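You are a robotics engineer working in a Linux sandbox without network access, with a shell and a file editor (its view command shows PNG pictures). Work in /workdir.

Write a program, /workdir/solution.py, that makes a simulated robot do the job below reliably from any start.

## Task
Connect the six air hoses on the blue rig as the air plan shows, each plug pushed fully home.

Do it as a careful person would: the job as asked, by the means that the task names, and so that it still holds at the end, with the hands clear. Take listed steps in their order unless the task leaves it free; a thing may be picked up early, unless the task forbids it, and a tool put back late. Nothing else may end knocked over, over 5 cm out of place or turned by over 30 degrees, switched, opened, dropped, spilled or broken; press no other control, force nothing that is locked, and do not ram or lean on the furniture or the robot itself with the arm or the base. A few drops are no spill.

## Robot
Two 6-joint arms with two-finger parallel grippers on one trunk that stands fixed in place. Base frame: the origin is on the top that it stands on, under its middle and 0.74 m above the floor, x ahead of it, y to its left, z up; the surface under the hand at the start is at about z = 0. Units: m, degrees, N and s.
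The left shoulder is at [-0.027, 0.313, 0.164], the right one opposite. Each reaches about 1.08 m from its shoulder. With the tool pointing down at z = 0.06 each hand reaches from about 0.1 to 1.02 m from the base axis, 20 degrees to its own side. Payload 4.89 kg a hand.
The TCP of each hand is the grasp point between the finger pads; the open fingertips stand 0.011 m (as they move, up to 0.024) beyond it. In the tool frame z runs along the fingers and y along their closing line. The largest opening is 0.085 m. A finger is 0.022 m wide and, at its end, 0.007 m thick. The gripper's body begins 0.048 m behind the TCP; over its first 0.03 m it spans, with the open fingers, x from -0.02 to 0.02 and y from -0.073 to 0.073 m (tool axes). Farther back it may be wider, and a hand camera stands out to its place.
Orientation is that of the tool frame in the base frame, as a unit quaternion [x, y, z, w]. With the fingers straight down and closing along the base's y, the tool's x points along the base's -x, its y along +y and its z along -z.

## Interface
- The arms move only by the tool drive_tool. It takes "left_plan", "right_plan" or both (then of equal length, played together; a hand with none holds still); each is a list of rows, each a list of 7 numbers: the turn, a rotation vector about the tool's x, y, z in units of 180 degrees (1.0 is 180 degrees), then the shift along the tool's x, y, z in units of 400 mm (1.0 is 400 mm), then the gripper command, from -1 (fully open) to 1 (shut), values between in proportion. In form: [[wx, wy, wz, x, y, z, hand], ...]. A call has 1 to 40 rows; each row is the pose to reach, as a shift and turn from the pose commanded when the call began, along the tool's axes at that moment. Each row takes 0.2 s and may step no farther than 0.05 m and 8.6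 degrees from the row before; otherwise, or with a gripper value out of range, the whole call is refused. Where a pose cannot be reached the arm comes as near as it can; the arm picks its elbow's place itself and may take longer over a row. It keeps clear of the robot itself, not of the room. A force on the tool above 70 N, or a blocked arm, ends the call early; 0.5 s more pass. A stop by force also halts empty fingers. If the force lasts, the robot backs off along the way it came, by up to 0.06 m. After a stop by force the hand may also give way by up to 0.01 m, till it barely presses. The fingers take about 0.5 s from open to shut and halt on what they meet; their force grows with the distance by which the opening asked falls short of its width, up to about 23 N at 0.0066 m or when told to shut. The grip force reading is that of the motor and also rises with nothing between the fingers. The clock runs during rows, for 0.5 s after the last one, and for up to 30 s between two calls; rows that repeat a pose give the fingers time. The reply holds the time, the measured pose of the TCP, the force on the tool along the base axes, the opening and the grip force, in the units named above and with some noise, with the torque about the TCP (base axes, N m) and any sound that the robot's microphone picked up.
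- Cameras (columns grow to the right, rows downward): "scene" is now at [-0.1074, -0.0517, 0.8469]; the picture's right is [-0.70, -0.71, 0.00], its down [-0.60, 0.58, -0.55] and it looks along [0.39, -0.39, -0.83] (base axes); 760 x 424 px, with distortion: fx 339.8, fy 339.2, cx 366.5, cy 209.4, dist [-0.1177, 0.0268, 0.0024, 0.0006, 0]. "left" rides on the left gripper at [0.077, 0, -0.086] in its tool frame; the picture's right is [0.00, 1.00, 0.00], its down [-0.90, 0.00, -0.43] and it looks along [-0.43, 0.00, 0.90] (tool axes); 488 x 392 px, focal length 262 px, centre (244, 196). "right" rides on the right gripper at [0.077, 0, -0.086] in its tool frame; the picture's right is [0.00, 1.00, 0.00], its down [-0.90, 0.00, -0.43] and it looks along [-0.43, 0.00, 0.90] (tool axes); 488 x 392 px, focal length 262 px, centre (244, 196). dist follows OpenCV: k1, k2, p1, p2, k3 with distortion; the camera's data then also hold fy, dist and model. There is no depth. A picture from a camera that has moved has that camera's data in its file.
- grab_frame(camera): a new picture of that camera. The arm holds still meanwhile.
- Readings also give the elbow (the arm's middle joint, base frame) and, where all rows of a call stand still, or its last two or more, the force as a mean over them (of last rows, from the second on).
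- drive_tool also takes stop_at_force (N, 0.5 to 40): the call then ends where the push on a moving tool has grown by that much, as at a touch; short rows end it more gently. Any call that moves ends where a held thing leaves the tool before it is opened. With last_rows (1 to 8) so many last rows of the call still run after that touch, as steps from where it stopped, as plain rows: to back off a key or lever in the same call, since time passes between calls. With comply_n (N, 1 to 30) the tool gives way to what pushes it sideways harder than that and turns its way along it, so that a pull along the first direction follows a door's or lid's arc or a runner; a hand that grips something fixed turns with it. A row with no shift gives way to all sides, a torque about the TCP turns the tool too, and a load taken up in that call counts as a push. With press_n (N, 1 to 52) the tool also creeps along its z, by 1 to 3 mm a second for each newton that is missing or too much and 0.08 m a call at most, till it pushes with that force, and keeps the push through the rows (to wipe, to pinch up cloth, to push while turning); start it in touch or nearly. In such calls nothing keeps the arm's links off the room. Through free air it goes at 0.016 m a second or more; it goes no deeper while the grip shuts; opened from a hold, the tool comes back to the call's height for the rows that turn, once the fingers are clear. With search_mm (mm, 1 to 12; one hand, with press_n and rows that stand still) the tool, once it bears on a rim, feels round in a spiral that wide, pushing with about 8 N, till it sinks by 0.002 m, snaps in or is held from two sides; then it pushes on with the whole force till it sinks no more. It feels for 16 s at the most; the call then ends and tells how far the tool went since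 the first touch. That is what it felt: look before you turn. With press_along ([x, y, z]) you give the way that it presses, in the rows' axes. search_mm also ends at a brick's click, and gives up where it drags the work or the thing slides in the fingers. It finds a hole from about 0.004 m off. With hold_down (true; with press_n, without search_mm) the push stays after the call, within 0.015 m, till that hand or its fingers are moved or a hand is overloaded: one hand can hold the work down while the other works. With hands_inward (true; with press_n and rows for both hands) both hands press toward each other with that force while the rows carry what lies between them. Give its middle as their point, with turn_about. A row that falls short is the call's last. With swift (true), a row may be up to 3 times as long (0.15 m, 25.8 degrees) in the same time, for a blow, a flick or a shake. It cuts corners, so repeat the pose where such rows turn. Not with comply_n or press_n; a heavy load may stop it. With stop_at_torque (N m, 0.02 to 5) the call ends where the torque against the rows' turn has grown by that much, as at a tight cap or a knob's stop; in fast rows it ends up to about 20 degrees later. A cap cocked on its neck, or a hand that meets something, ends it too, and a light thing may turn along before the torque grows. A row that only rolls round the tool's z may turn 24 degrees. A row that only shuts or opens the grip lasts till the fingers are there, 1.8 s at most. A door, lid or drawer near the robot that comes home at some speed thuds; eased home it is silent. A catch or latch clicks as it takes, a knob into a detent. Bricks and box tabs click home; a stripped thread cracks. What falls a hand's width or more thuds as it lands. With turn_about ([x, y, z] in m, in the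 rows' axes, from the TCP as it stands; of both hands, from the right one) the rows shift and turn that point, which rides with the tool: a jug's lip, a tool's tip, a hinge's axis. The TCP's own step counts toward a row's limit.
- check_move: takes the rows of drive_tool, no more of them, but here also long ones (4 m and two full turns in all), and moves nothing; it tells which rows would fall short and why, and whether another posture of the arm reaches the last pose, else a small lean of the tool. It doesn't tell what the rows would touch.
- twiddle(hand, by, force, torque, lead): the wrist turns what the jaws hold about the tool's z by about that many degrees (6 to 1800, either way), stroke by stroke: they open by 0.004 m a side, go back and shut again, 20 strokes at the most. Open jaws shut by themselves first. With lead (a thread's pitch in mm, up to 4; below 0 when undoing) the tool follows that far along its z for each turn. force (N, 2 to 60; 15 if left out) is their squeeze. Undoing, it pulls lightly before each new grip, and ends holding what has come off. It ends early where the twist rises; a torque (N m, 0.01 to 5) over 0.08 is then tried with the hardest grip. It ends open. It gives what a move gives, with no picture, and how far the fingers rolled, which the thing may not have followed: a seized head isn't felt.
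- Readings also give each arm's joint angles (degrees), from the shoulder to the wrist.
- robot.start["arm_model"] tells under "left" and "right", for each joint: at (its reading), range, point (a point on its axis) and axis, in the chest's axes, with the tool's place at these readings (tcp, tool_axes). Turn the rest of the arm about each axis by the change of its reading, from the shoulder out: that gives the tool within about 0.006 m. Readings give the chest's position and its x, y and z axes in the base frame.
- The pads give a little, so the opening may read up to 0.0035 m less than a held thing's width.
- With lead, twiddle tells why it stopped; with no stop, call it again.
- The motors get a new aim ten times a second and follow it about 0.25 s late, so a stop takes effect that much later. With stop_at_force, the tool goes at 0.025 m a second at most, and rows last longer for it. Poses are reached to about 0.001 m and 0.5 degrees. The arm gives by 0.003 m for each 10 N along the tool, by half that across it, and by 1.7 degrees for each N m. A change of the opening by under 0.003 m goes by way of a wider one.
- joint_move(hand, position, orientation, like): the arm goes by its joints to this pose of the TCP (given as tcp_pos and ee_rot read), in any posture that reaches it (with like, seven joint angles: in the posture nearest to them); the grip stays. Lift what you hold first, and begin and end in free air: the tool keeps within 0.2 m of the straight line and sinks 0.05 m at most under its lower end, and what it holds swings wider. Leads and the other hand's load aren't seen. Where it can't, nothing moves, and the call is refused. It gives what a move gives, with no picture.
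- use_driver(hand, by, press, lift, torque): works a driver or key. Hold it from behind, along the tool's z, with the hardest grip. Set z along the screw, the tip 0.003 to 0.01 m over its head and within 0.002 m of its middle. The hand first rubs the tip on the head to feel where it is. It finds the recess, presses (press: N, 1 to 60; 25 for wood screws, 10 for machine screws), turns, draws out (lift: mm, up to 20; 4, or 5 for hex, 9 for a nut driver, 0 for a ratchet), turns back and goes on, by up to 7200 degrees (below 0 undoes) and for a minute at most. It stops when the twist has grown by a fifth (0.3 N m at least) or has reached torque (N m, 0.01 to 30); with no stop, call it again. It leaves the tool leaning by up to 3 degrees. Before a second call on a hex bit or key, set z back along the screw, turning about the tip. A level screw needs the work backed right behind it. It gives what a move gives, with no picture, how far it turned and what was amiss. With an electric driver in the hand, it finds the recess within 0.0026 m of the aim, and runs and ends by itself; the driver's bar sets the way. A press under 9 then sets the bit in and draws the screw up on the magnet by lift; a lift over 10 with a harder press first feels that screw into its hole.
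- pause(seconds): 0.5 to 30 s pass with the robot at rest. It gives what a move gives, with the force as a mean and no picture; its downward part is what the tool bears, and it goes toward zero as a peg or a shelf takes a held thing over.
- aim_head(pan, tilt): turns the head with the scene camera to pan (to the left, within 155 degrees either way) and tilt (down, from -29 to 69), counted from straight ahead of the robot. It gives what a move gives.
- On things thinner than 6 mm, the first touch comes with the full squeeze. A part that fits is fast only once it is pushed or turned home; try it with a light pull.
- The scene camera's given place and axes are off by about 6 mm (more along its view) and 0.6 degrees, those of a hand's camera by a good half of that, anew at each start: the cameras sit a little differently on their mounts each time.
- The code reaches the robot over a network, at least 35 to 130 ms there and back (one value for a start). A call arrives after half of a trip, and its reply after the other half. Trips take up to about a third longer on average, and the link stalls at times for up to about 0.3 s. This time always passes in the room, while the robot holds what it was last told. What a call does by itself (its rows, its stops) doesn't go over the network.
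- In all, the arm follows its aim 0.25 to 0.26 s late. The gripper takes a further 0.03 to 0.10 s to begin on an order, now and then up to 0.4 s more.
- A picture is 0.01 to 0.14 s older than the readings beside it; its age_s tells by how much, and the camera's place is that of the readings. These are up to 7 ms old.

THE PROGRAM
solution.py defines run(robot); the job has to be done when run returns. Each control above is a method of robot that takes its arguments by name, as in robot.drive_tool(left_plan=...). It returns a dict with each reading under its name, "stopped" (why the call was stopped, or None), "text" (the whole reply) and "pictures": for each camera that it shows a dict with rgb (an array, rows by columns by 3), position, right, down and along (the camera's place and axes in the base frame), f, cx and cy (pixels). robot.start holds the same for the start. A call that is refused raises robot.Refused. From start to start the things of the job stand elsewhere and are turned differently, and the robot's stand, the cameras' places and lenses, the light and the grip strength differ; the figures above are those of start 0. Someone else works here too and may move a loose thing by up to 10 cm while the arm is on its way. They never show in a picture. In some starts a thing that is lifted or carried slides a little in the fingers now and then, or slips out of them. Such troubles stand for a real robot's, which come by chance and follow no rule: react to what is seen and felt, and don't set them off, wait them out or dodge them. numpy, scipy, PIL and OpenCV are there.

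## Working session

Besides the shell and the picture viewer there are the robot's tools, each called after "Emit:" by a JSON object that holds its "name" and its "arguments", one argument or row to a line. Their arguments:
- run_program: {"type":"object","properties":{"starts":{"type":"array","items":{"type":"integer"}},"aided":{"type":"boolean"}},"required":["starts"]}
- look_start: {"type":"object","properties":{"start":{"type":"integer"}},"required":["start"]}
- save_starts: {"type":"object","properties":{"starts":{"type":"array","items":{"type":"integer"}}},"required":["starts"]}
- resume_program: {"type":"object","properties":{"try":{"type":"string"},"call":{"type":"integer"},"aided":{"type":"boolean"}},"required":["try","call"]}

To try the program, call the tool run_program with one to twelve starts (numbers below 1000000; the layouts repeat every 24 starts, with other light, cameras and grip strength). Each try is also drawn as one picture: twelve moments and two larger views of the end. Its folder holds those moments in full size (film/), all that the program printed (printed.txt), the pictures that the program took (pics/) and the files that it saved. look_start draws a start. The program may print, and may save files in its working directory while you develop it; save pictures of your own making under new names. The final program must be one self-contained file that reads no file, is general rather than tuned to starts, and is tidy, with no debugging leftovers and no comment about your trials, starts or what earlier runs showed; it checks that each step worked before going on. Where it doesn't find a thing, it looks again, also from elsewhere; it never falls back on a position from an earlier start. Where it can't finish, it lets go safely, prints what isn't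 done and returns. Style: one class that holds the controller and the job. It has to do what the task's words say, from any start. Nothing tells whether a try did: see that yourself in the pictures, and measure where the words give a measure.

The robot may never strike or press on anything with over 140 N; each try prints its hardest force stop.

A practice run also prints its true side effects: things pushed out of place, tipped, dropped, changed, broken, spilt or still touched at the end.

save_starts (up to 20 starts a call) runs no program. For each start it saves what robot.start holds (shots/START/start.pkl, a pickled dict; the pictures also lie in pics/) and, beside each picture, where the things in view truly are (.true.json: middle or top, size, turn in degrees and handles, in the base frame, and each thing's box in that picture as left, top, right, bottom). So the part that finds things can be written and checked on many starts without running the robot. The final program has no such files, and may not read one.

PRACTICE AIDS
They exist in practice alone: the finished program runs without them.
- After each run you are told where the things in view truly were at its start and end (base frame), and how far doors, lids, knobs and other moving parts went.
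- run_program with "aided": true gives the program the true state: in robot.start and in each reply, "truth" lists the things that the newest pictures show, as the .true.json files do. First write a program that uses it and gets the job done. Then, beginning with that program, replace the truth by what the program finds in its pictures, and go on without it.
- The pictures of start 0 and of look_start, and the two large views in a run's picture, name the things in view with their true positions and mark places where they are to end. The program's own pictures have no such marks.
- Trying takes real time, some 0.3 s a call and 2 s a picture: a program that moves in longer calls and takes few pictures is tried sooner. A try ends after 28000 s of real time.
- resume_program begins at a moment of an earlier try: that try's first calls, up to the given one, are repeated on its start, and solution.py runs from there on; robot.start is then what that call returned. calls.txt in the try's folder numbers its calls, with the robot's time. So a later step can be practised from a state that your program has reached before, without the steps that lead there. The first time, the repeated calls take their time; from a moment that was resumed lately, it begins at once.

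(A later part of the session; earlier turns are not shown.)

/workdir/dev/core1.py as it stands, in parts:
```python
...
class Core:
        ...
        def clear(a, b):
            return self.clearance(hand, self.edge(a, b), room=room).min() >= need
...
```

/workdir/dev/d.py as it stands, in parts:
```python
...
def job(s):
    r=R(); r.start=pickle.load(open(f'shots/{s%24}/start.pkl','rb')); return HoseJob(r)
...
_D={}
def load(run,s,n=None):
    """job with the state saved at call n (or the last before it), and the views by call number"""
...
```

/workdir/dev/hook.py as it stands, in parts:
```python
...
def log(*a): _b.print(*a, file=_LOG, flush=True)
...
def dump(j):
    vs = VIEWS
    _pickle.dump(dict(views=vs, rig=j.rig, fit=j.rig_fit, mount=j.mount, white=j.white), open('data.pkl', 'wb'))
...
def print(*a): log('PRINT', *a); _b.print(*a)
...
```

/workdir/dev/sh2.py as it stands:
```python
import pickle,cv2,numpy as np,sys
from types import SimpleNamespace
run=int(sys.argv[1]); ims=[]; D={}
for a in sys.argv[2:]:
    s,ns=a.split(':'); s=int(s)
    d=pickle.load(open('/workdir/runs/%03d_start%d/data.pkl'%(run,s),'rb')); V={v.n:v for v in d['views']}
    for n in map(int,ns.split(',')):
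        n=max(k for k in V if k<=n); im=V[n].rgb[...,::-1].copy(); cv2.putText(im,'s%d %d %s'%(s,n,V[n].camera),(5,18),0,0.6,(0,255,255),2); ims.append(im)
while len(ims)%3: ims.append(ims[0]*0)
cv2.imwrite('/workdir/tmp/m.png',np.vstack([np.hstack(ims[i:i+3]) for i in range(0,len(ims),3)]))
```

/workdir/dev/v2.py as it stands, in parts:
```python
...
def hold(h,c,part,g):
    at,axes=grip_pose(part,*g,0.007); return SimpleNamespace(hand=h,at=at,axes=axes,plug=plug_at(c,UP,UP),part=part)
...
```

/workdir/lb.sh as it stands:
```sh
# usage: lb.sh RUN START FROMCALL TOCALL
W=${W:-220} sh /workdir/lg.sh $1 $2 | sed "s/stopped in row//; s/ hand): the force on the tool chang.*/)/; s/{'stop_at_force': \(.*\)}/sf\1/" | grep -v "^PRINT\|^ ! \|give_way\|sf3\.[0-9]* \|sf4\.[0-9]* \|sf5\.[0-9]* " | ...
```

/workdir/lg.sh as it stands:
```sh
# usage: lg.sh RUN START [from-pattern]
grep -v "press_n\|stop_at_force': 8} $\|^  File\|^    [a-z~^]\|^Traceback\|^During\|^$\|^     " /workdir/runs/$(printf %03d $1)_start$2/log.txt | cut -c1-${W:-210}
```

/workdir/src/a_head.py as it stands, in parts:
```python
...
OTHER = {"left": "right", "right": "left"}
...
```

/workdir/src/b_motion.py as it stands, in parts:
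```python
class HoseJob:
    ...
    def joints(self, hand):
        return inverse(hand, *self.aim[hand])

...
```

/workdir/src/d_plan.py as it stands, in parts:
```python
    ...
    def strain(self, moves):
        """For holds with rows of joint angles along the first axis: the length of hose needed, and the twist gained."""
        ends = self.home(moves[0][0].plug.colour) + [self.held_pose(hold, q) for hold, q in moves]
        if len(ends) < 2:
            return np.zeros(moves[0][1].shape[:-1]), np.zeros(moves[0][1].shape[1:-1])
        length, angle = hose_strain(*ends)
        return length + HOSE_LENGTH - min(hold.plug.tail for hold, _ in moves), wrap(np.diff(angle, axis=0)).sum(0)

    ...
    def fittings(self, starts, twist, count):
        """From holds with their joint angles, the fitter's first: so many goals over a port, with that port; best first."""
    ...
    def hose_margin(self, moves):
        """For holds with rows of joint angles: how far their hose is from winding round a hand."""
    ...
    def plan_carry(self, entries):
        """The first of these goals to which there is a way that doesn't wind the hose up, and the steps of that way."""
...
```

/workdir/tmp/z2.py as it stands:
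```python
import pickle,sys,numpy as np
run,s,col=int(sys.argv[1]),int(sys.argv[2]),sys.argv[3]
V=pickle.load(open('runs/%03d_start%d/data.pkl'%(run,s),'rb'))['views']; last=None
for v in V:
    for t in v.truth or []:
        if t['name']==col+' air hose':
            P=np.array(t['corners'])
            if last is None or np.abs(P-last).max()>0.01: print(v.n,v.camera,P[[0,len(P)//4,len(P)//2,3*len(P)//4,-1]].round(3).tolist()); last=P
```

```bash
cd /workdir; for s in 0 8 5 18; do echo "=== $s"; W=170 sh lg.sh 43 $s | sed "s/stopped in row//; s/ hand): the force on the tool chang.*/)/; s/{'stop_at_force': \(.*\)}/sf\1/" | grep -v "^PRINT\|^ ! \|find_plugs\|choose_pick\|sight_plug\|PECK\|PRESS\|offer " | grep -B14 "was caught" | cut -c1-150; done
```

```text
=== 0
  carry #181 c0.40 (0 of 16)  r [ 0.469 -0.14   0.574] [ 0.3   0.95 -0.05] twist 0 (0 s)
  search_held #196 True (9 s)
  take #207 l stem lean-25 f+1 c0.14 from125 gap 0.0065 (0 s)
== orange #207 t 762
   #208 left rows 40 t 778 F [3.2, -2.6, 0.4] gap 0.0065 sf10 [' 14 (left)
  give_way #209 right side [0.98 0.02 0.2 ] tool [ 0.98 -0.22  0.01] (0 s)
   #210 right rows 13 t 784 F [1.4, 4.0, -0.7] gap 0.0138 sf8 [' 8 (right)
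  give_way #211 right side [ 0.57 -0.15  0.81] tool [ 0.55 -0.84  0.  ] (0 s)
   #212 right rows 13 t 791 F [-1.1, 2.2, -3.6] gap 0.0138 sf8 [' 10 (right)
  give_way #213 right side [0.99 0.02 0.16] tool [ 0.98 -0.18  0.01] (0 s)
   #214 right rows 13 t 795 F [0.4, 1.6, -2.4] gap 0.0138 sf8 [' 4 (right)
  give_way #215 right side [ 0.87 -0.05  0.48] tool [ 0.86 -0.51  0.01] (0 s)
   #216 right rows 13 t 801 F [2.9, 2.1, -0.3] gap 0.0138 sf8 [' 8 (right)
  give_up #219 right (0 s)
 !!  the right hand was caught and has let go
--
  search_held #444 True (9 s)
  take #458 l stem lean-25 f+1 c0.82 from63 gap 0.0062 (0 s)
== blue #458 t 1693
   #459 left rows 32 t 1703 F [-1.9, -3.8, 0.3] gap 0.0062 sf10 [' 10 (right)
  give_way #460 right side [-0.34 -0.72 -0.6 ] tool [-0.96  0.27  0.  ] (0 s)
   #461 right rows 13 t 1711 F [-3.1, 4.1, -3.4] gap 0.0136 sf8 [' 11 (right)
  give_way #462 right side [-0.13  0.23  0.97] tool [ 0.48 -0.88  0.  ] (0 s)
   #463 right rows 13 t 1714 F [-3.7, 2.8, 4.2] gap 0.014 sf8 [' 3 (right)
  give_way #464 right side [ 0.35  0.11 -0.93] tool [-0.09  1.    0.01] (0 s)
   #465 right rows 12 t 1718 F [-1.0, 2.6, -5.1] gap 0.014 sf8 [' 6 (right)
  give_way #466 right side [-0.14  0.21  0.97] tool [ 0.46 -0.89  0.  ] (0 s)
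   #467 right rows 13 t 1723 F [-0.8, 1.3, 1.8] gap 0.014 sf8 [' 5 (right)
   #468 right rows 2 t 1724 F [-1.05, -0.55, 3.11] gap 0.0243  
  give_up #470 right (0 s)
 !!  the right hand was caught and has let go
=== 8
   #70 right rows 2 t 177 F [1.32, -0.47, -2.78] gap 0.0135  
  give_way #70 right side [-0.68  0.45  0.57] tool [0.89 0.46 0.  ] (0 s)
   #71 right rows 13 t 179 F [0.3, -0.4, -4.2] gap 0.0135 sf8 [' 4 (right)
   #72 right rows 2 t 180 F [1.7, 0.0, -2.7] gap 0.0135  
  give_way #72 right side [-0.75  0.17  0.63] tool [0.98 0.19 0.  ] (0 s)
   #73 right rows 13 t 185 F [0.6, 1.0, -3.3] gap 0.0127 sf8 [' 8 (right)
   #74 right rows 2 t 186 F [0.83, 0.28, -2.95] gap 0.0127  
  give_way #74 right side [-0.69 -0.43  0.59] tool [ 0.91 -0.41 -0.  ] (0 s)
   #75 right rows 13 t 187 F [1.2, 0.1, -3.9] gap 0.0127 sf8 [' 3 (right)
   #76 right rows 2 t 188 F [1.0, 0.2, -3.5] gap 0.0127  
  give_way #76 right side [-0.76 -0.14  0.64] tool [ 0.99 -0.13 -0.  ] (0 s)
   #77 right rows 13 t 190 F [0.9, 1.1, -3.0] gap 0.0124 sf8 [' 4 (right)
   #78 right rows 2 t 191 F [0.18, -0.07, -0.81] gap 0.0239  ['thud']
  give_up #80 right (0 s)
 !!  the right hand was caught and has let go
--
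   #97 right rows 2 t 249 F [1.8, -0.1, -2.9] gap 0.014  
  give_way #97 right side [-0.59 -0.23  0.77] tool [ 0.89 -0.45  0.  ] (0 s)
   #98 right rows 13 t 251 F [2.9, -0.9, -7.7] gap 0.014 sf8 [' 4 (right)
   #99 right rows 2 t 252 F [1.4, -1.2, -5.3] gap 0.014  
  give_way #99 right side [-0.62 -0.07  0.78] tool [ 0.95 -0.3   0.  ] (0 s)
   #100 right rows 13 t 253 F [4.8, -0.2, -9.6] gap 0.0134 sf8 [' 3 (right)
   #101 right rows 2 t 254 F [2.9, 0.0, -6.7] gap 0.0134  
  give_way #101 right side [-0.62 -0.11  0.78] tool [ 0.94 -0.34  0.  ] (0 s)
   #102 right rows 13 t 256 F [4.4, -0.8, -10.9] gap 0.0134 sf8 [' 3 (right)
   #103 right rows 2 t 257 F [2.4, 0.2, -5.0] gap 0.0134  
  give_way #103 right side [-0.62 -0.08  0.78] tool [ 0.95 -0.3   0.  ] (0 s)
   #104 right rows 13 t 259 F [5.1, -1.0, -10.2] gap 0.0134 sf8 [' 3 (right)
   #105 right rows 2 t 260 F [0.83, 0.07, -1.37] gap 0.0235  ['thud']
  give_up #107 right (0 s)
 !!  the right hand was caught and has let go
=== 5
   #124 left rows 3 t 549 F [2.7, -2.5, 1.0] gap 0.0066  
  give_way #124 left side [-0.74  0.52 -0.42] tool [-0.32  0.95  0.  ] (0 s)
 !!  the hose was held up on the way
== orange #125 t 554
   #126 left rows 20 t 596 F [-2.7, 0.7, -6.5] gap 0.0066 sf10 [' 14 (left)
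  give_way #127 left side [-0.23  0.28  0.93] tool [0.27 0.96 0.01] (0 s)
   #128 left rows 13 t 603 F [-1.3, 0.1, -3.3] gap 0.006 sf8 [' 10 (left)
  give_way #129 left side [-0.21  0.27  0.94] tool [0.29 0.96 0.  ] (0 s)
   #130 left rows 13 t 610 F [-2.2, 0.8, -3.4] gap 0.006 sf8 [' 9 (left)
  give_way #131 left side [ 0.7  -0.36  0.62] tool [1.   0.05 0.01] (0 s)
   #132 left rows 13 t 618 F [-2.0, -2.3, -3.1] gap 0.0064 sf8 [' 12 (left)
  give_way #133 left side [-0.14  0.23  0.96] tool [0.37 0.93 0.  ] (0 s)
   #134 left rows 13 t 626 F [-1.7, -1.7, -3.3] gap 0.0064 sf8 [' 12 (left)
  give_up #137 left (0 s)
 !!  the left hand was caught and has let go
=== 18
   #342 right rows 2 t 1318 F [3.33, 2.56, -5.6] gap 0.0137  
  give_way #342 right side [-0.48 -0.54  0.69] tool [ 0.94 -0.33  0.01] (0 s)
   #343 right rows 13 t 1324 F [2.6, 0.0, -9.0] gap 0.0141 sf8 [' 10 (right)
   #344 right rows 2 t 1325 F [2.47, 0.51, -7.87] gap 0.0141  
  give_way #344 right side [-0.66 -0.14  0.74] tool [0.99 0.1  0.  ] (0 s)
   #345 right rows 13 t 1327 F [2.5, 0.5, -5.8] gap 0.0141 sf8 [' 3 (right)
   #346 right rows 2 t 1328 F [1.77, 0.61, -5.2] gap 0.0141  
  give_way #346 right side [-0.66 -0.14  0.74] tool [ 0.99  0.1  -0.  ] (0 s)
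   #347 right rows 13 t 1336 F [-0.5, 0.2, -4.2] gap 0.0141 sf8 [' 13 (right)
   #348 right rows 2 t 1337 F [-0.48, 0.09, -4.41] gap 0.0141  
  give_way #348 right side [-0.64 -0.18  0.75] tool [ 1.    0.06 -0.  ] (0 s)
   #349 right rows 13 t 1339 F [-1.1, 0.9, -2.0] gap 0.0141 sf8 [' 4 (right)
   #350 right rows 2 t 1341 F [0.13, -0.08, -0.31] gap 0.0234  ['thud']
  give_up #352 right (0 s)
 !!  the right hand was caught and has let go
```

```bash
cd /workdir; W=190 sh lb.sh 43 8 58 69 | grep -v "find_plugs"; python3 tmp/z2.py 43 8 orange | head -5;  W=190 sh lb.sh 43 18 325 341 | grep -v "find_plugs"; python3 tmp/z2.py 43 18 blue | head -5; W=190 sh lb.sh 43 0 165 207 | grep -v "find_plugs";  W=190 sh lb.sh 43 5 99 124 | grep -v "find_plugs"; python3 dev/sh2.py 43 8:64,86 18:338 0:185,196 5:115
```

```text
  wedged #59 (np.float64(0.6170946888960506), 'blue') (0 s)
== orange #59 t 139
  choose_pick #59 orange r sleeve lean40 f+1 c-0.08 from1 fitter right (10 s)
  sight_lying #63 under [] truth [[0.086, -0.084, 0.007, -89.0, 90], [0.087, -0.13, 0.007, -89.0, 90]] (12 s)
  choose_pick #63 orange r sleeve lean40 f+1 c-0.10 from1 fitter right (0 s)
  take #68 r sleeve lean40 f+1 c-0.10 from1 gap 0.0138 (0 s)
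== orange #68 t 165
   #69 right rows 21 t 176 F [1.0, -0.5, -3.1] gap 0.0135 sf10 [' 16 (right)
3 right [[0.116, -0.129, 0.007], [0.233, -0.186, 0.006], [0.247, -0.162, 0.01], [0.115, -0.084, 0.007], [0.115, -0.084, 0.007]]
82 right [[0.074, -0.173, 0.014], [0.208, -0.224, 0.003], [0.239, -0.173, 0.024], [0.162, -0.128, 0.013], [0.162, -0.128, 0.013]]
109 right [[0.063, -0.09, 0.015], [0.187, -0.199, 0.022], [0.215, -0.13, 0.027], [0.063, -0.09, 0.015], [0.063, -0.09, 0.015]]
126 left [[0.209, 0.269, 0.324], [0.255, 0.234, 0.264], [0.304, 0.303, 0.451], [0.227, 0.298, 0.37], [0.227, 0.298, 0.37]]
151 right [[0.373, -0.076, 0.1], [0.449, -0.09, 0.205], [0.453, 0.0, 0.283], [0.445, 0.015, 0.269], [0.445, 0.015, 0.269]]
== blue #330 t 1284
  choose_pick #330 blue r hose lean0 f+1 c2.35 UNREADY from278 fitter left (7 s)
  sight_lying #334 under [] truth [[0.116, -0.528, 0.007, -69.0, 90], [0.132, -0.572, 0.007, -69.0, 90]] (8 s)
  choose_pick #334 blue r sleeve lean48 f+1 c1.64 from21 fitter right (0 s)
  take #340 r sleeve lean48 f+1 c1.64 from21 gap 0.0142 (0 s)
== blue #340 t 1309
   #341 right rows 21 t 1317 F [2.9, 2.6, -5.6] gap 0.0137 sf10 [' 13 (right)
  sight_plug #165 [163, 165] truth [[0.574, -0.301, 0.349, 115.0, 88], [0.414, -0.2, 0.381, 137.0, 87]] (1 s)
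  offer inward z -0.91 error [ 0.207 -0.033  0.175] angle 62 2
  take #172 l stem lean-0 f+1 c0.47 from115 gap 0.0062 (1 s)
== orange #172 t 646
   #173 left rows 40 t 656 F [-0.1, -0.4, -0.1] gap 0.0062 sf10 [' 14 (left)
   #174 right rows 13 t 659 F [0.5, 1.0, -1.1] gap 0.0138 sf8 [' 6 (right)
   #175 right rows 13 t 662 F [0.8, 0.2, -1.1] gap 0.0138 sf8 [' 6 (left hand): the held thing left the tool; ']
  give_up #179 left (0 s)
 !!  the orange hose slipped from the left hand
== orange #179 t 679
  carry #181 c0.40 (0 of 16)  r [ 0.469 -0.14   0.574] [ 0.3   0.95 -0.05] twist 0 (0 s)
  sight_plug #189 None truth [[0.63, -0.157, 0.495, 152.0, 63], [0.469, -0.141, 0.574, 165.0, 89]] (3 s)
  search_held #196 True (9 s)
  sight_plug #202 [198, 202] truth [[0.63, -0.157, 0.495, 152.0, 63], [0.469, -0.141, 0.574, 165.0, 89]] (2 s)
  offer inward z -0.93 error [0.175 0.064 0.132] angle 37 2
  take #207 l stem lean-25 f+1 c0.14 from125 gap 0.0065 (0 s)
== orange #207 t 762
  push_home #100 5 False (0 s)
 !!  the orange plug did not go in
== orange #100 t 349
  carry #102 c1.27 (0 of 15)  r [0.359 0.099 0.255] [ 0.25  0.16 -0.95] l [0.364 0.013 0.462] [ 0.42 -0.91  0.03] twist -179 (2 s)
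  give_up #105 right (0 s)
== orange #105 t 387
  carry #107 c1.33 (0 of 16)  l [0.547 0.292 0.5  ] [ 0.61 -0.25  0.75] twist 0 (0 s)
  sight_plug #112 [110, 112] truth [[0.546, 0.291, 0.499, 49.0, 139], [0.463, 0.325, 0.228, 22.0, 35]] (3 s)
  offer inward z -0.36 error [-0.065 -0.013  0.037] angle 55 2
  take #117 r sleeve lean48 f+1 c0.71 from236 gap 0.0139 (1 s)
== orange #117 t 472
   #118 left rows 40 t 517 F [6.1, -3.4, 3.4] gap 0.007 sf10 [' 23 (left)
   #119 left rows 4 t 518 F [2.3, -1.9, 1.5] gap 0.0063  
   #120 left rows 12 t 526 F [3.1, -1.3, -3.3] gap 0.0063 sf8 [' 12 (left)
 !!  the hose was held up on the way
== orange #122 t 528
   #123 left rows 36 t 548 F [4.0, -3.3, -4.5] gap 0.007 sf10 [' 11 (right)
   #124 left rows 3 t 549 F [2.7, -2.5, 1.0] gap 0.0066  
 !!  the hose was held up on the wayTraceback (most recent call last):
  File "/workdir/tmp/z2.py", line 3, in <module>
    V=pickle.load(open('runs/%03d_start%d/data.pkl'%(run,s),'rb'))['views']; last=None
                  ~~~~^^^^^^^^^^^^^^^^^^^^^^^^^^^^^^^^^^^^^^^^^^^
FileNotFoundError: [Errno 2] No such file or directory: 'runs/043_start18/data.pkl'
Traceback (most recent call last):
  File "/workdir/dev/sh2.py", line 6, in <module>
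    d=pickle.load(open('/workdir/runs/%03d_start%d/data.pkl'%(run,s),'rb')); V={v.n:v for v in d['views']}
                  ~~~~^^^^^^^^^^^^^^^^^^^^^^^^^^^^^^^^^^^^^^^^^^^^^^^^^^^^
FileNotFoundError: [Errno 2] No such file or directory: '/workdir/runs/043_start18/data.pkl'
```

View /workdir/tmp/m.png

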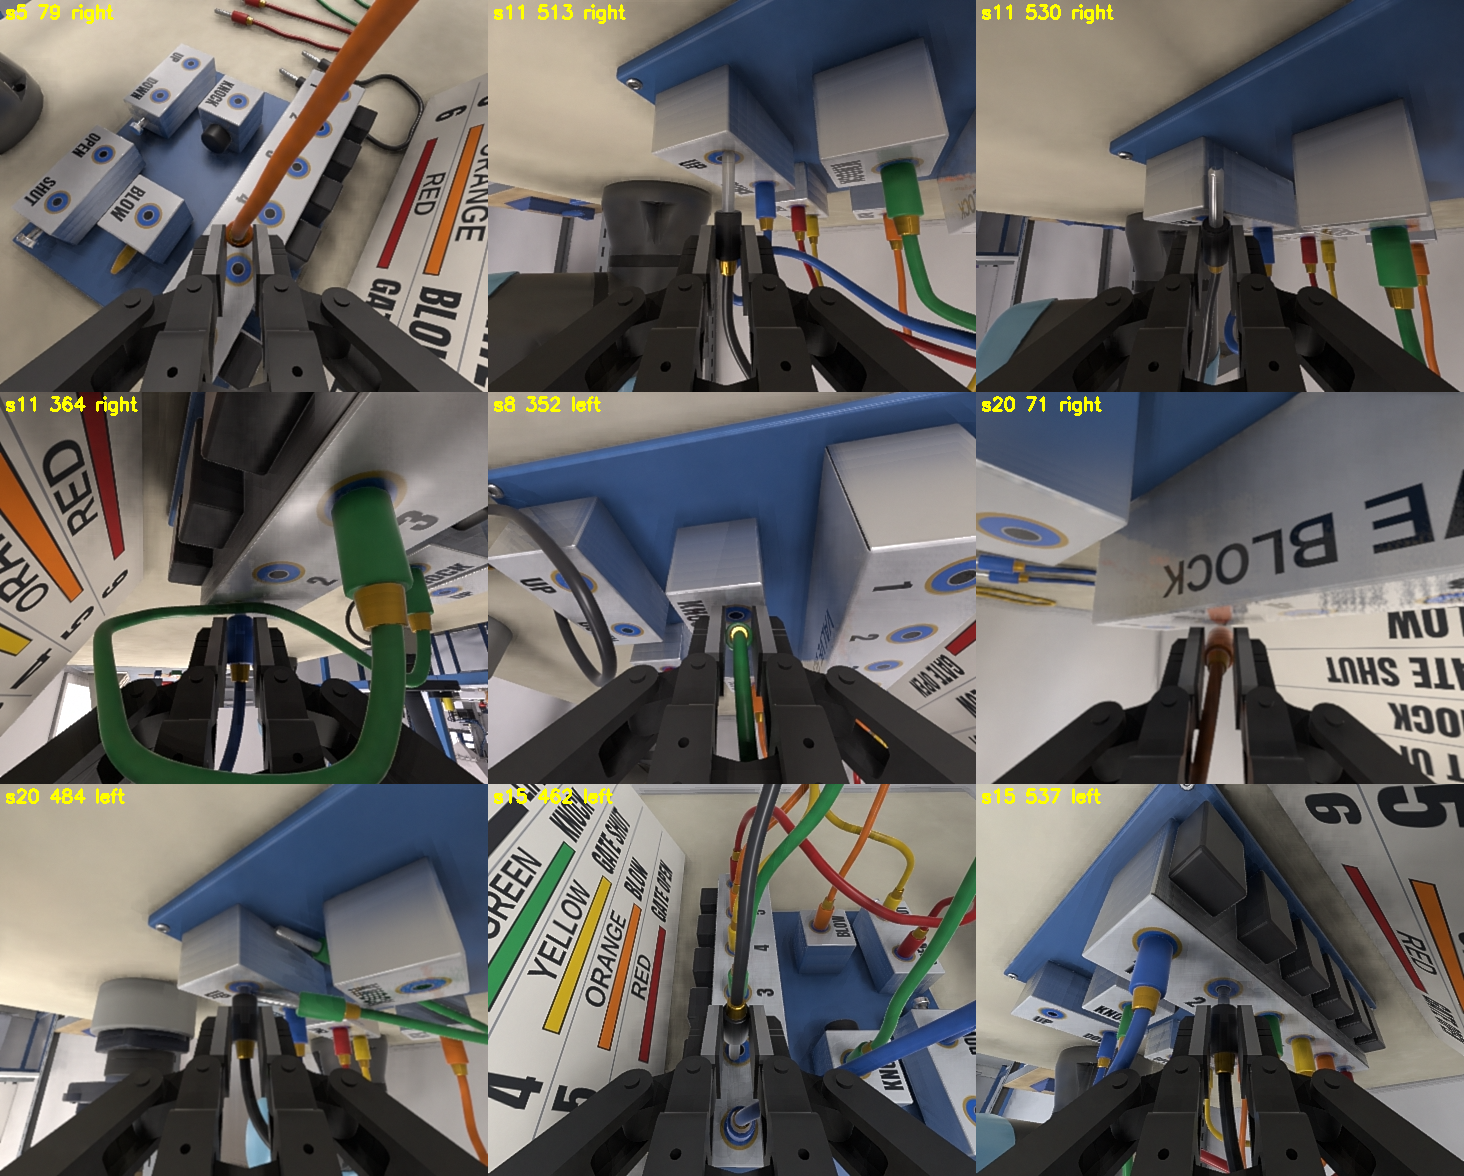

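```bash
cd /workdir; cat tmp/sh.py | head -20; ls runs/043_start18/pics | grep png | awk -F_ '$1>=328 && $1<=360' | tr '\n' ' '; python3 dev/sh2.py 43 8:61,63,66,82,90,109
```

```text
import sys,cv2,glob,numpy as np
run=sys.argv[1]; ims=[]
for a in sys.argv[2:]:
    s,ns=a.split(':')
    for n in ns.split(','):
        f=glob.glob(f'runs/{run}_start{s}/pics/{int(n):03d}_*.png')
        if not f: print('no',s,n); continue
        im=cv2.resize(cv2.imread(f[0]),(366,294)); cv2.putText(im,f's{s} {n}',(5,15),0,0.5,(0,255,255),1); ims.append(im)
while len(ims)%4: ims.append(ims[0]*0)
cv2.imwrite('tmp/m.png',np.vstack([np.hstack(ims[i:i+4]) for i in range(0,len(ims),4)]))
330_left.png 333_left.png 337_left.png 357_left.png 359_left.png 
```

View /workdir/tmp/m.png

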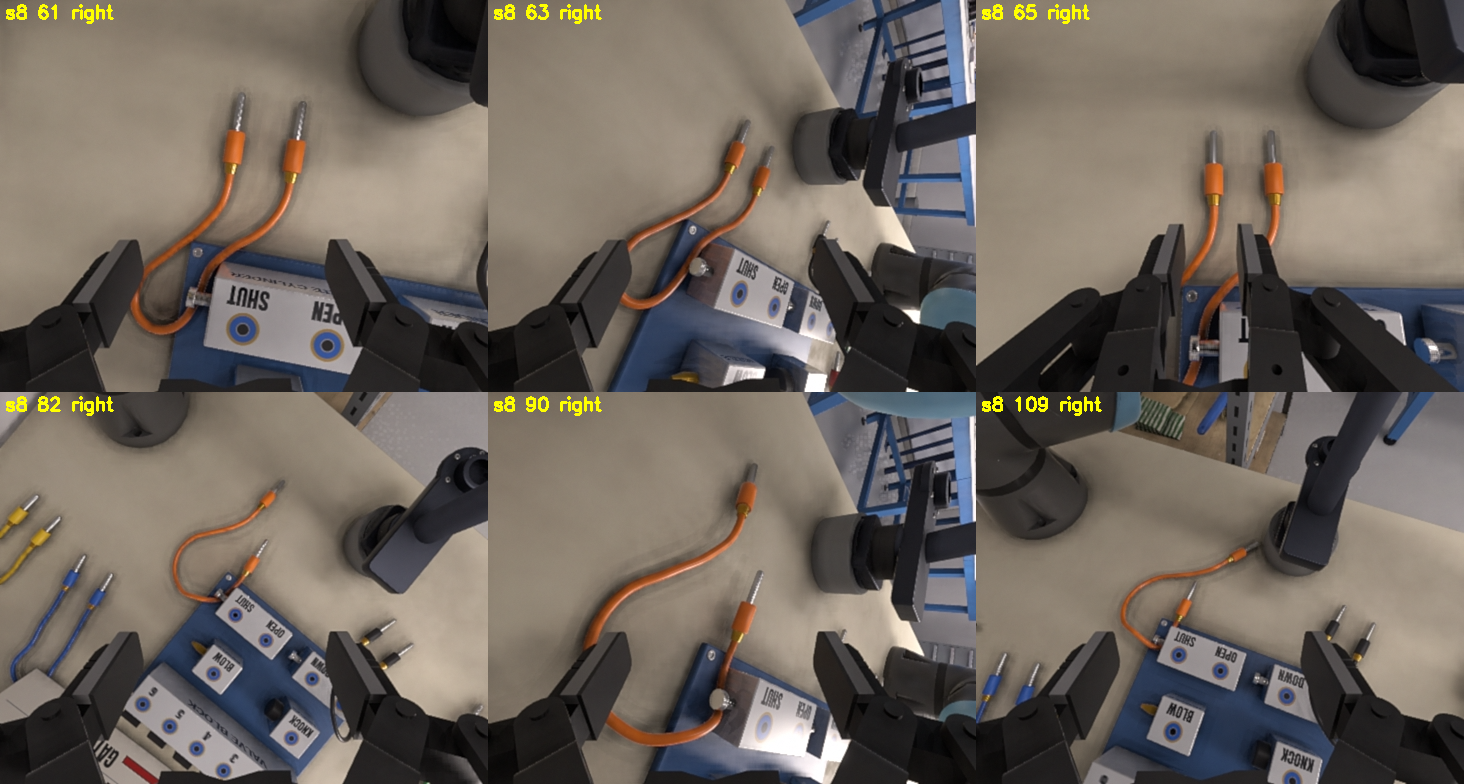

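```bash
cd /workdir; cat > tmp/z4.py <<'EOF'
import re,glob,ast
rows=[]
for f in sorted(glob.glob('runs/0(35|39|43)'.replace('(35|39|43)','[34][359]')+'_start*/log.txt')):
    run=int(f[5:8])
    if run not in (35,39,43): continue
    L=open(f).read().split('\n'); step=None
    for i,l in enumerate(L):
        m=re.match(r'== (\w+) #(\d+)',l)
        if m: step=int(m[2]); car=None
        if l.startswith('  carry'): car=l
        if l.startswith('PECK') and car:
            T=ast.literal_eval(l[l.index('[['):l.index(']]')+2]); two=' l [' in car and ' r [' in car
            rest='\n'.join(L[i:i+12]); ok=re.search(r'push_home #\d+ .* (True|False)',rest)
            rows.append((f[5:-8],step,two,l.split(' [[')[0][5:],len(T),T[0][2],T[-1][0],ok and ok[1],re.search(r'twist (\S+)',car)[1]))
import numpy as np
for two in (True,False):
    R=[r for r in rows if r[2]==two and 'UNREADY' not in r[3]]
    print('two' if two else 'one',len(R),'fail',sum(r[7]=='False' for r in R),'taps',np.bincount([r[4] for r in R]))
    x=np.array([r[6] for r in R if r[7]=='True']); print('  x',np.percentile(x,[1,5,25,50,75,95,99]).round(1))
    for r in R:
        if r[7]=='False': print('    ',r[0],r[1],r[3],'n',r[4],'d0',r[5],'tw',r[8])
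import pickle; pickle.dump(rows,open('tmp/pecks.pkl','wb'))
EOF
python3 tmp/z4.py
```

```text
two 72 fail 9 taps [ 0 24 22  8  6  4  2  1  1  0  1  0  0  1  0  1  1]
  x [-6.9 -5.5 -2.  -1.3 -0.6  1.2  2.7]
     043_start10 199 GATE OPEN l sleeve lean48 f+1 c0.26 from359 True n 1 d0 7.1 tw 4
     043_start11 356 1 r sleeve lean48 f+1 c0.57 from337 True n 2 d0 4.5 tw 17
     043_start11 495 LIFT UP r sleeve lean40 f+1 c1.17 from22 False n 15 d0 1.7 tw 123
     043_start15 445 2 l sleeve lean30 f-1 c0.71 from352 False n 13 d0 0.7 tw -56
     043_start15 531 2 l sleeve lean62 f+1 c1.02 from158 True n 1 d0 8.0 tw -0
     043_start20 65 5 r sleeve lean40 f+1 c0.91 from23 True n 1 d0 7.5 tw 180
     043_start20 473 LIFT UP l sleeve lean48 f+1 c1.25 from341 True n 5 d0 0.5 tw -106
     043_start5 60 5 r sleeve lean40 f-1 c0.34 from13 False n 16 d0 2.8 tw -364
     043_start8 346 KNOCK l sleeve lean62 f+1 c0.45 from4 True n 1 d0 5.4 tw -87
one 60 fail 0 taps [ 0 13 25 11  6  1  3  0  1]
  x [-4.3 -3.1 -1.1 -0.4  0.6  1.8  3.8]
```

```bash
cd /workdir; cat > tmp/z5.py <<'EOF'
exec(open('dev/d.py').read())
rows=pickle.load(open('tmp/pecks.pkl','rb'))
import gc
last=None
for r in rows:
    if not r[2] or 'UNREADY' in r[3] or not r[0].startswith('043'): continue
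    s=int(r[0].split('start')[1])
    if s in (0,18): continue
    if s!=last: _D.clear(); gc.collect(); last=s
    j=job(s); vars(j).update(pickle.load(open('runs/%s/state%04d.pkl'%(r[0],r[1]),'rb')))
    holds=sorted(j.held.values(), key=lambda hold: (hold.ready, hold.hand != j.fitter)); hand=holds[0].hand
    starts=[(j.held[n],j.joints(n)) for n in (hand,OTHER[hand])]
    t=time.time()
    try: entry,steps,tw=j.plan_carry(j.fittings(starts,j.twist,100))
    except Failed: print(r[0],r[1],'fail'); continue
    moves=[(j.held[h],q) for h,q in steps.items()]
    L=j.strain(moves)[0]; hm=j.hose_margin(moves)
    trav=[np.degrees(np.abs(np.diff(q,axis=0)).sum(0)).round().max() for q in steps.values()]
    print(r[0][9:],r[1],r[7],'n',r[4],'x %.1f'%r[6],'tw',r[8],'/%.0f'%np.degrees(tw),'L0 %.3f max %.3f'%(L[0],L.max()),'hm0 %.3f min %.3f'%(hm[0],hm.min()),'travel',trav,'c %.1f'%entry[0],flush=True)
EOF
timeout 560 python3 tmp/z5.py
```

```text
10 59 True n 1 x -1.5 tw 34 /34 L0 0.207 max 0.207 hm0 0.035 min 0.015 travel [np.float64(177.0), np.float64(127.0)] c 0.4
10 130 True n 3 x -3.3 tw -4 /-4 L0 0.223 max 0.234 hm0 0.042 min 0.025 travel [np.float64(96.0), np.float64(110.0)] c 0.6
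10 199 False n 1 x -0.7 tw 4 /4 L0 0.143 max 0.227 hm0 0.021 min 0.021 travel [np.float64(97.0), np.float64(139.0)] c 0.4
10 232 True n 3 x 1.2 tw -1 /-74 L0 0.223 max 0.252 hm0 0.007 min 0.000 travel [np.float64(105.0), np.float64(37.0)] c 1.1
10 299 True n 1 x -1.5 tw -7 /-7 L0 0.224 max 0.224 hm0 0.035 min 0.008 travel [np.float64(86.0), np.float64(95.0)] c 0.5
10 368 True n 3 x 1.1 tw -7 /-7 L0 0.237 max 0.237 hm0 0.006 min 0.000 travel [np.float64(143.0), np.float64(77.0)] c 0.3
10 434 True n 4 x 0.6 tw 11 /11 L0 0.217 max 0.250 hm0 0.044 min 0.001 travel [np.float64(100.0), np.float64(162.0)] c 0.8
11 79 True n 2 x 0.2 tw 43 /43 L0 0.218 max 0.218 hm0 0.045 min 0.001 travel [np.float64(115.0), np.float64(193.0)] c 0.6
11 148 True n 2 x -2.1 tw 86 /86 L0 0.227 max 0.252 hm0 0.020 min 0.020 travel [np.float64(101.0), np.float64(309.0)] c 0.6
11 211 True n 1 x -1.5 tw 13 /13 L0 0.237 max 0.257 hm0 0.039 min 0.004 travel [np.float64(221.0), np.float64(84.0)] c 0.6
11 287 True n 2 x -1.4 tw -67 /-67 L0 0.227 max 0.227 hm0 0.028 min 0.005 travel [np.float64(150.0), np.float64(115.0)] c 2.3
11 356 False n 2 x -1.6 tw 17 /17 L0 0.220 max 0.220 hm0 0.017 min 0.001 travel [np.float64(202.0), np.float64(37.0)] c 1.5
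11 393 True n 1 x -1.6 tw 11 /14 L0 0.247 max 0.247 hm0 0.009 min -0.018 travel [np.float64(107.0), np.float64(95.0)] c 1.1
11 495 False n 15 x -9.6 tw 123 /123 L0 0.134 max 0.166 hm0 0.038 min 0.016 travel [np.float64(114.0), np.float64(50.0)] c 2.4
11 550 True n 3 x 1.4 tw -13 /9 L0 0.286 max 0.286 hm0 0.008 min 0.006 travel [np.float64(119.0), np.float64(74.0)] c 3.1
12 86 True n 2 x -2.1 tw -3 /-3 L0 0.232 max 0.232 hm0 0.030 min 0.000 travel [np.float64(115.0), np.float64(130.0)] c 0.4
12 209 True n 2 x -0.8 tw -1 /-18 L0 0.218 max 0.255 hm0 0.022 min -0.002 travel [np.float64(60.0), np.float64(62.0)] c 0.9
12 605 True n 8 x -1.3 tw -68 /-68 L0 0.219 max 0.219 hm0 0.024 min 0.024 travel [np.float64(80.0), np.float64(87.0)] c 0.8
12 674 True n 2 x -1.2 tw 62 /62 L0 0.226 max 0.235 hm0 0.023 min -0.024 travel [np.float64(226.0), np.float64(73.0)] c 4.6
12 746 True n 5 x -5.5 tw 55 /55 L0 0.189 max 0.228 hm0 0.043 min 0.037 travel [np.float64(77.0), np.float64(123.0)] c 1.3
15 67 True n 1 x -1.7 tw 76 /76 L0 0.217 max 0.220 hm0 0.027 min 0.027 travel [np.float64(95.0), np.float64(78.0)] c 0.5
15 130 True n 2 x -1.8 tw 19 /19 L0 0.261 max 0.261 hm0 0.026 min 0.026 travel [np.float64(115.0), np.float64(45.0)] c 0.3
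15 193 True n 2 x -1.3 tw 61 /61 L0 0.226 max 0.226 hm0 0.032 min 0.005 travel [np.float64(219.0), np.float64(100.0)] c 0.8
15 313 True n 2 x -0.8 tw -14 /-14 L0 0.203 max 0.225 hm0 0.017 min 0.002 travel [np.float64(152.0), np.float64(111.0)] c 0.4
15 382 True n 1 x -0.6 tw 4 /26 L0 0.228 max 0.228 hm0 0.036 min 0.011 travel [np.float64(36.0), np.float64(98.0)] c 0.3
15 445 False n 13 x 0.4 tw -56 /-56 L0 0.222 max 0.236 hm0 0.021 min 0.021 travel [np.float64(71.0), np.float64(169.0)] c 1.0
15 531 False n 1 x -0.8 tw -0 /29 L0 0.223 max 0.223 hm0 0.012 min 0.011 travel [np.float64(108.0), np.float64(91.0)] c 1.0
16 64 True n 2 x -0.6 tw 40 /40 L0 0.220 max 0.220 hm0 0.024 min 0.000 travel [np.float64(141.0), np.float64(108.0)] c 0.3
16 255 True n 10 x -2.5 tw 72 /72 L0 0.220 max 0.242 hm0 0.040 min 0.014 travel [np.float64(204.0), np.float64(82.0)] c 2.0
16 327 True n 1 x -1.4 tw -82 /-82 L0 0.232 max 0.232 hm0 0.028 min -0.006 travel [np.float64(109.0), np.float64(95.0)] c 0.7
16 393 True n 4 x -1.7 tw -28 /-28 L0 0.223 max 0.223 hm0 0.040 min 0.000 travel [np.float64(191.0), np.float64(97.0)] c 0.4
16 459 True n 5 x -1.3 tw 228 /228 L0 0.222 max 0.271 hm0 0.021 min 0.003 travel [np.float64(211.0), np.float64(44.0)] c 1.7
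16 542 True n 4 x 2.7 tw 46 /37 L0 0.228 max 0.228 hm0 0.023 min 0.001 travel [np.float64(50.0), np.float64(132.0)] c 1.7
19 168 True n 3 x 1.2 tw -5 /-57 L0 0.217 max 0.217 hm0 0.009 min 0.000 travel [np.float64(86.0), np.float64(87.0)] c 0.5
19 237 True n 2 x -0.6 tw 43 /43 L0 0.226 max 0.256 hm0 0.021 min 0.021 travel [np.float64(92.0), np.float64(69.0)] c 0.2
19 300 True n 2 x 0.4 tw 66 /66 L0 0.242 max 0.242 hm0 0.017 min 0.000 travel [np.float64(207.0), np.float64(52.0)] c 0.7
19 363 True n 1 x -0.6 tw -9 /-9 L0 0.221 max 0.221 hm0 0.038 min 0.034 travel [np.float64(129.0), np.float64(107.0)] c 0.2
19 432 True n 3 x -2.0 tw -123 /-123 L0 0.197 max 0.197 hm0 0.039 min 0.036 travel [np.float64(68.0), np.float64(58.0)] c 1.3
19 554 True n 1 x -0.6 tw 1 /1 L0 0.216 max 0.216 hm0 0.034 min 0.003 travel [np.float64(112.0), np.float64(57.0)] c 1.0
20 65 False n 1 x -1.3 tw 180 /180 L0 0.224 max 0.232 hm0 0.017 min 0.011 travel [np.float64(98.0), np.float64(101.0)] c 1.9
20 100 True n 1 x -0.8 tw -8 /-27 L0 0.219 max 0.219 hm0 0.008 min 0.008 travel [np.float64(131.0), np.float64(101.0)] c 0.2
20 164 True n 3 x 1.1 tw -13 /-5 L0 0.225 max 0.241 hm0 0.014 min 0.006 travel [np.float64(92.0), np.float64(54.0)] c 0.1
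20 235 True n 4 x -3.3 tw -28 /-104 L0 0.216 max 0.232 hm0 0.035 min 0.034 travel [np.float64(104.0), np.float64(136.0)] c 1.1
20 402 True n 2 x -2.2 tw 10 /8 L0 0.218 max 0.218 hm0 0.043 min 0.029 travel [np.float64(26.0), np.float64(110.0)] c 0.2
20 473 False n 5 x -6.7 tw -106 /-106 L0 0.208 max 0.208 hm0 0.040 min 0.005 travel [np.float64(150.0), np.float64(94.0)] c 1.6
20 591 True n 2 x -3.6 tw 22 /1 L0 0.221 max 0.230 hm0 0.051 min -0.000 travel [np.float64(188.0), np.float64(54.0)] c 1.3
3 81 True n 2 x -0.3 tw 55 /55 L0 0.215 max 0.215 hm0 0.031 min 0.010 travel [np.float64(252.0), np.float64(92.0)] c 0.4
3 148 True n 2 x -2.8 tw 54 /54 L0 0.218 max 0.218 hm0 0.026 min 0.002 travel [np.float64(148.0), np.float64(108.0)] c 0.4
3 214 True n 2 x -0.8 tw 14 /14 L0 0.229 max 0.229 hm0 0.030 min -0.008 travel [np.float64(231.0), np.float64(95.0)] c 0.6
3 278 True n 1 x -1.1 tw -27 /-27 L0 0.217 max 0.217 hm0 0.037 min 0.008 travel [np.float64(130.0), np.float64(74.0)] c 0.3
3 345 True n 2 x -1.4 tw 16 /35 L0 0.240 max 0.243 hm0 0.012 min 0.011 travel [np.float64(37.0), np.float64(54.0)] c 0.4
5 60 False n 16 x -8.0 tw -364 /-364 L0 0.211 max 0.256 hm0 0.015 min 0.015 travel [np.float64(100.0), np.float64(66.0)] c 1.3
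5 197 True n 1 x 0.2 tw -22 /-19 L0 0.229 max 0.242 hm0 0.020 min 0.020 travel [np.float64(72.0), np.float64(55.0)] c 0.3
5 277 True n 1 x -0.6 tw -1 /-1 L0 0.223 max 0.230 hm0 0.008 min 0.004 travel [np.float64(231.0), np.float64(61.0)] c 0.5
5 347 True n 1 x -1.8 tw -14 /-14 L0 0.222 max 0.256 hm0 0.037 min 0.003 travel [np.float64(150.0), np.float64(135.0)] c 0.2
5 435 True n 3 x -4.6 tw -4 /12 L0 0.224 max 0.224 hm0 0.035 min 0.031 travel [np.float64(83.0), np.float64(101.0)] c 0.4
5 509 True n 2 x -0.8 tw 27 /113 L0 0.202 max 0.202 hm0 0.017 min 0.001 travel [np.float64(81.0), np.float64(130.0)] c 1.5
5 612 True n 2 x -1.2 tw -61 /-61 L0 0.253 max 0.253 hm0 0.048 min 0.001 travel [np.float64(107.0), np.float64(134.0)] c 2.2
8 135 True n 4 x -0.1 tw 151 /151 L0 0.247 max 0.247 hm0 0.012 min 0.008 travel [np.float64(203.0), np.float64(51.0)] c 1.4
8 204 True n 1 x -0.3 tw -6 /-6 L0 0.227 max 0.227 hm0 0.015 min 0.014 travel [np.float64(94.0), np.float64(56.0)] c 0.5
8 268 True n 1 x -1.0 tw -348 /-348 L0 0.235 max 0.271 hm0 0.025 min 0.025 travel [np.float64(118.0), np.float64(59.0)] c 1.2
8 346 False n 1 x -0.1 tw -87 /-87 L0 0.214 max 0.233 hm0 0.018 min -0.006 travel [np.float64(128.0), np.float64(118.0)] c 0.8
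8 377 True n 2 x -2.1 tw 1 /3 L0 0.233 max 0.238 hm0 0.007 min 0.001 travel [np.float64(168.0), np.float64(129.0)] c 0.2
```

```bash
cd /workdir; grep -n "^BLOCK" runs/043_start12/log.txt | sed 's/(the readings.*one//' | cut -c1-260 | head -8; grep -h "sight_lying" runs/0{35,39,43}_start*/log.txt | grep -c "under \[\]"; grep "sight_lying.*under \['" runs/0{35,39,43}_start*/log.txt | sed 's/truth.*//' | cut -c6-; grep -n permutations src/*.py
```

```text
294:BLOCK stopped in row 6 (left hand): the force on the tool passed its limit at 70 N  | q [-20.6  -7.8 138.1  98.  104.5 -44.3] tcp [0.2735 0.4215 0.0799] aim [0.2889 0.4599 0.0702] margins [0.056 0.234 0.152 0.352 0.105 0.458 0.088 0.061 0.069 4.743 0.378] 
297:BLOCK stopped in row 3 (left hand): the force on the tool passed its limit at 70 N  | q [-15.6  -7.5 120.   74.7  98.4 -42.6] tcp [0.3165 0.3891 0.1849] aim [0.2889 0.4599 0.0702] margins [0.156 0.253 0.147 0.351 0.049 0.451 0.088 0.073 0.065 4.768 0.376] 
300:BLOCK stopped in row 5 (left hand): the force on the tool passed its limit at 70 N  | q [-21.8   0.2 111.9  72.8  96.3 -53.4] tcp [0.369 0.428 0.192] aim [0.2889 0.4599 0.0702] margins [ 0.158  0.301  0.158  0.37  -0.004  0.513  0.108  0.077  0.07   4.78  
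304:BLOCK stopped in row 6 (left hand): the force on the tool passed its limit at 76 N  | q [-28.1  -0.4 110.6  66.8  95.1 -62.3] tcp [0.3527 0.4486 0.2099] aim [0.2889 0.4599 0.0702] margins [0.171 0.33  0.168 0.379 0.007 0.526 0.144 0.08  0.072 4.813 0.455] 
310:BLOCK stopped in row 12 (left hand): the force on the tool passed its limit at 80 N  | q [-51.1 -19.2 143.7  94.7  97.8 104.5] tcp [0.2336 0.4745 0.0859] aim [0.2683 0.4363 0.0885] margins [0.055 0.322 0.155 0.318 0.186 0.446 0.152 0.029 0.114 4.859 0.468]
312:BLOCK stopped in row 2 (left hand): the force on the tool passed its limit at 70 N  | q [-51.5 -20.3 143.9  94.3  98.1 104. ] tcp [0.2308 0.4747 0.0876] aim [0.2202 0.4768 0.1006] margins [0.057 0.322 0.149 0.312 0.19  0.439 0.151 0.026 0.114 4.864 0.469] 
315:BLOCK stopped in row 1 (left hand): the force on the tool passed its limit at 70 N  | q [-51.4 -20.6 144.   94.3  98.2 103.9] tcp [0.2302 0.4742 0.0879] aim [0.2423 0.5368 0.2117] margins [0.057 0.321 0.146 0.309 0.19  0.437 0.152 0.025 0.113 4.864 0.468] 
320:BLOCK stopped in row 5 (left hand): the force on the tool passed its limit at 81 N  | q [-39.8 -22.6 135.8  90.4 104.9 125.1] tcp [0.2588 0.4921 0.1477] aim [0.2683 0.4363 0.0885] margins [0.12  0.339 0.107 0.292 0.151 0.398 0.164 0.06  0.103 4.837 0.473] 
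174
035_start12/log.txt:  sight_lying #110 under ['blue'] 
035_start2/log.txt:  sight_lying #191 under ['black'] 
035_start21/log.txt:  sight_lying #103 under ['blue'] 
035_start6/log.txt:  sight_lying #43 under ['blue'] 
035_start7/log.txt:  sight_lying #262 under ['green'] 
039_start2/log.txt:  sight_lying #201 under ['black'] 
043_start0/log.txt:  sight_lying #68 under ['blue'] 
043_start12/log.txt:  sight_lying #136 under ['blue'] 
src/a_head.py:4:from itertools import permutations, product
```

```bash
cd /workdir; for s in 3 5 11 16 18 19 20; do echo "=== $s"; W=400 sh lg.sh 43 $s | sed "s/stopped in row//; s/ hand): the force on the tool chang.*/)/; s/{'stop_at_force': \(.*\)}/sf\1/" | grep -v "^PRINT\|^ ! \|find_plugs\|PECK\|PRESS\|give_way" | grep -B4 "was missed" | grep -v "^--\|^== " | cut -c1-165; done
```

```text
=== 3
  carry #383 c0.41 (0 of 16)  l [ 0.313 -0.239  0.289] [-0.62 -0.75 -0.24] twist -25 (1 s)
  sight_plug #389 None truth [[0.321, -0.226, 0.279, 102.0, 13], [0.423, -0.25, 0.071, 8.0, 1]] (2 s)
  offer inward z -0.36 error [0. 0. 0.] angle 0 0
 !!  the blue hose was missed
  carry #399 c0.31 (0 of 16)  l [ 0.298 -0.268  0.263] [-0.41 -0.91  0.11] twist 20 (0 s)
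  sight_plug #405 None truth [[0.307, -0.26, 0.25, 114.0, 37], [0.423, -0.25, 0.071, 8.0, 1]] (4 s)
  offer inward z -0.78 error [0. 0. 0.] angle 0 0
 !!  the blue hose was missed
  carry #415 c0.32 (0 of 16)  l [ 0.313 -0.257  0.276] [-0.67 -0.74  0.02] twist -7 (0 s)
  sight_plug #421 None truth [[0.322, -0.248, 0.262, 98.0, 26], [0.423, -0.25, 0.071, 8.0, 1]] (3 s)
  offer inward z -0.58 error [0. 0. 0.] angle 0 0
 !!  the blue hose was missed
=== 5
  choose_pick #141 yellow r sleeve lean40 f-1 c0.10 from350 fitter right (7 s)
  sight_lying #146 under [] truth [[0.248, -0.722, 0.007, -101.0, 90], [0.239, -0.767, 0.007, -101.0, 90]] (10 s)
  choose_pick #146 yellow r sleeve lean40 f-1 c0.08 from349 fitter right (0 s)
   #150 right rows 9 t 687 F [0.3, -0.4, 1.8] gap 0.0261 sf8 [' 7 (right)
 !!  the yellow hose was missed
  carry #406 c0.78 (0 of 16)  r [0.54  0.069 0.462] [ 0.74 -0.64  0.19] twist 0 (1 s)
  sight_plug #412 [410, 412] truth [[0.496, 0.12, 0.22, -45.0, 25], [0.539, 0.07, 0.461, -171.0, 101]] (1 s)
  offer inward z -0.93 error [ 0.018  0.01  -0.003] angle 3 2
 !!  the blue hose was missed
=== 11
  sight_plug #452 None truth [[0.343, -0.008, 0.449, -88.0, 103], [0.333, -0.065, 0.325, -163.0, 51]] (4 s)
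  search_held #458 True (9 s)
  sight_plug #463 [460, 463] truth [[0.343, -0.008, 0.449, -87.0, 103], [0.333, -0.065, 0.323, -162.0, 51]] (1 s)
  offer inward z -0.56 error [-0.064  0.004  0.115] angle 31 2
 !!  the black hose was missed
=== 16
  carry #194 c0.88 (0 of 16)  l [0.216 0.24  0.448] [-0.01  1.   -0.02] twist 0 (1 s)
  sight_plug #201 [196, 201] truth [[0.217, 0.238, 0.448, -1.0, 89], [0.215, 0.143, 0.252, -4.0, 27]] (3 s)
  offer inward z -0.60 error [-0.029 -0.015  0.018] angle 24 2
 !!  the yellow hose was missed
  carry #213 c0.77 (0 of 16)  l [0.253 0.292 0.539] [-0.08  0.96  0.26] twist 0 (0 s)
  sight_plug #221 [215, 221] truth [[0.254, 0.291, 0.539, 2.0, 106], [0.26, 0.218, 0.31, -6.0, 29]] (2 s)
  offer inward z -0.47 error [-0.03  -0.004  0.019] angle 23 2
 !!  the yellow hose was missed
=== 18
  choose_pick #317 blue r hose lean0 f+1 c2.61 UNREADY from336 fitter left (7 s)
  sight_lying #322 under [] truth [[0.116, -0.528, 0.007, -69.0, 90], [0.132, -0.572, 0.007, -69.0, 90]] (9 s)
  choose_pick #322 blue r hose lean48 f+1 c2.53 UNREADY from320 fitter left (1 s)
 !!  the blue hose was missed
=== 19
  sight_plug #95 None truth [[0.383, 0.125, 0.265, -28.0, 20], [0.462, 0.046, 0.491, -89.0, 81]] (10 s)
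  search_held #102 True (10 s)
  sight_plug #109 [105, 109] truth [[0.391, 0.104, 0.263, -26.0, 24], [0.462, 0.046, 0.49, -89.0, 81]] (3 s)
  offer inward z -0.78 error [-0.034 -0.002  0.035] angle 24 2
 !!  the orange hose was missed
  carry #134 c0.46 (0 of 16)  r [0.552 0.012 0.44 ] [ 0.53 -0.81  0.26] twist 0 (0 s)
  sight_plug #142 [139, 142] truth [[0.463, 0.057, 0.232, -22.0, 25], [0.543, 0.006, 0.45, -67.0, 78]] (2 s)
  offer inward z -0.74 error [-0.03  -0.003  0.04 ] angle 23 2
 !!  the orange hose was missed
=== 20
  carry #566 c1.60 (0 of 16)  r [ 0.373 -0.312  0.494] [0.98 0.15 0.16] twist 0 (0 s)
  sight_plug #570 [568, 570] truth [[0.373, -0.312, 0.494, -86.0, 102], [0.239, -0.349, 0.258, 109.0, 42]] (2 s)
  offer inward z -0.63 error [-0.056 -0.054 -0.   ] angle 68 2
 !!  the black hose was missed
```

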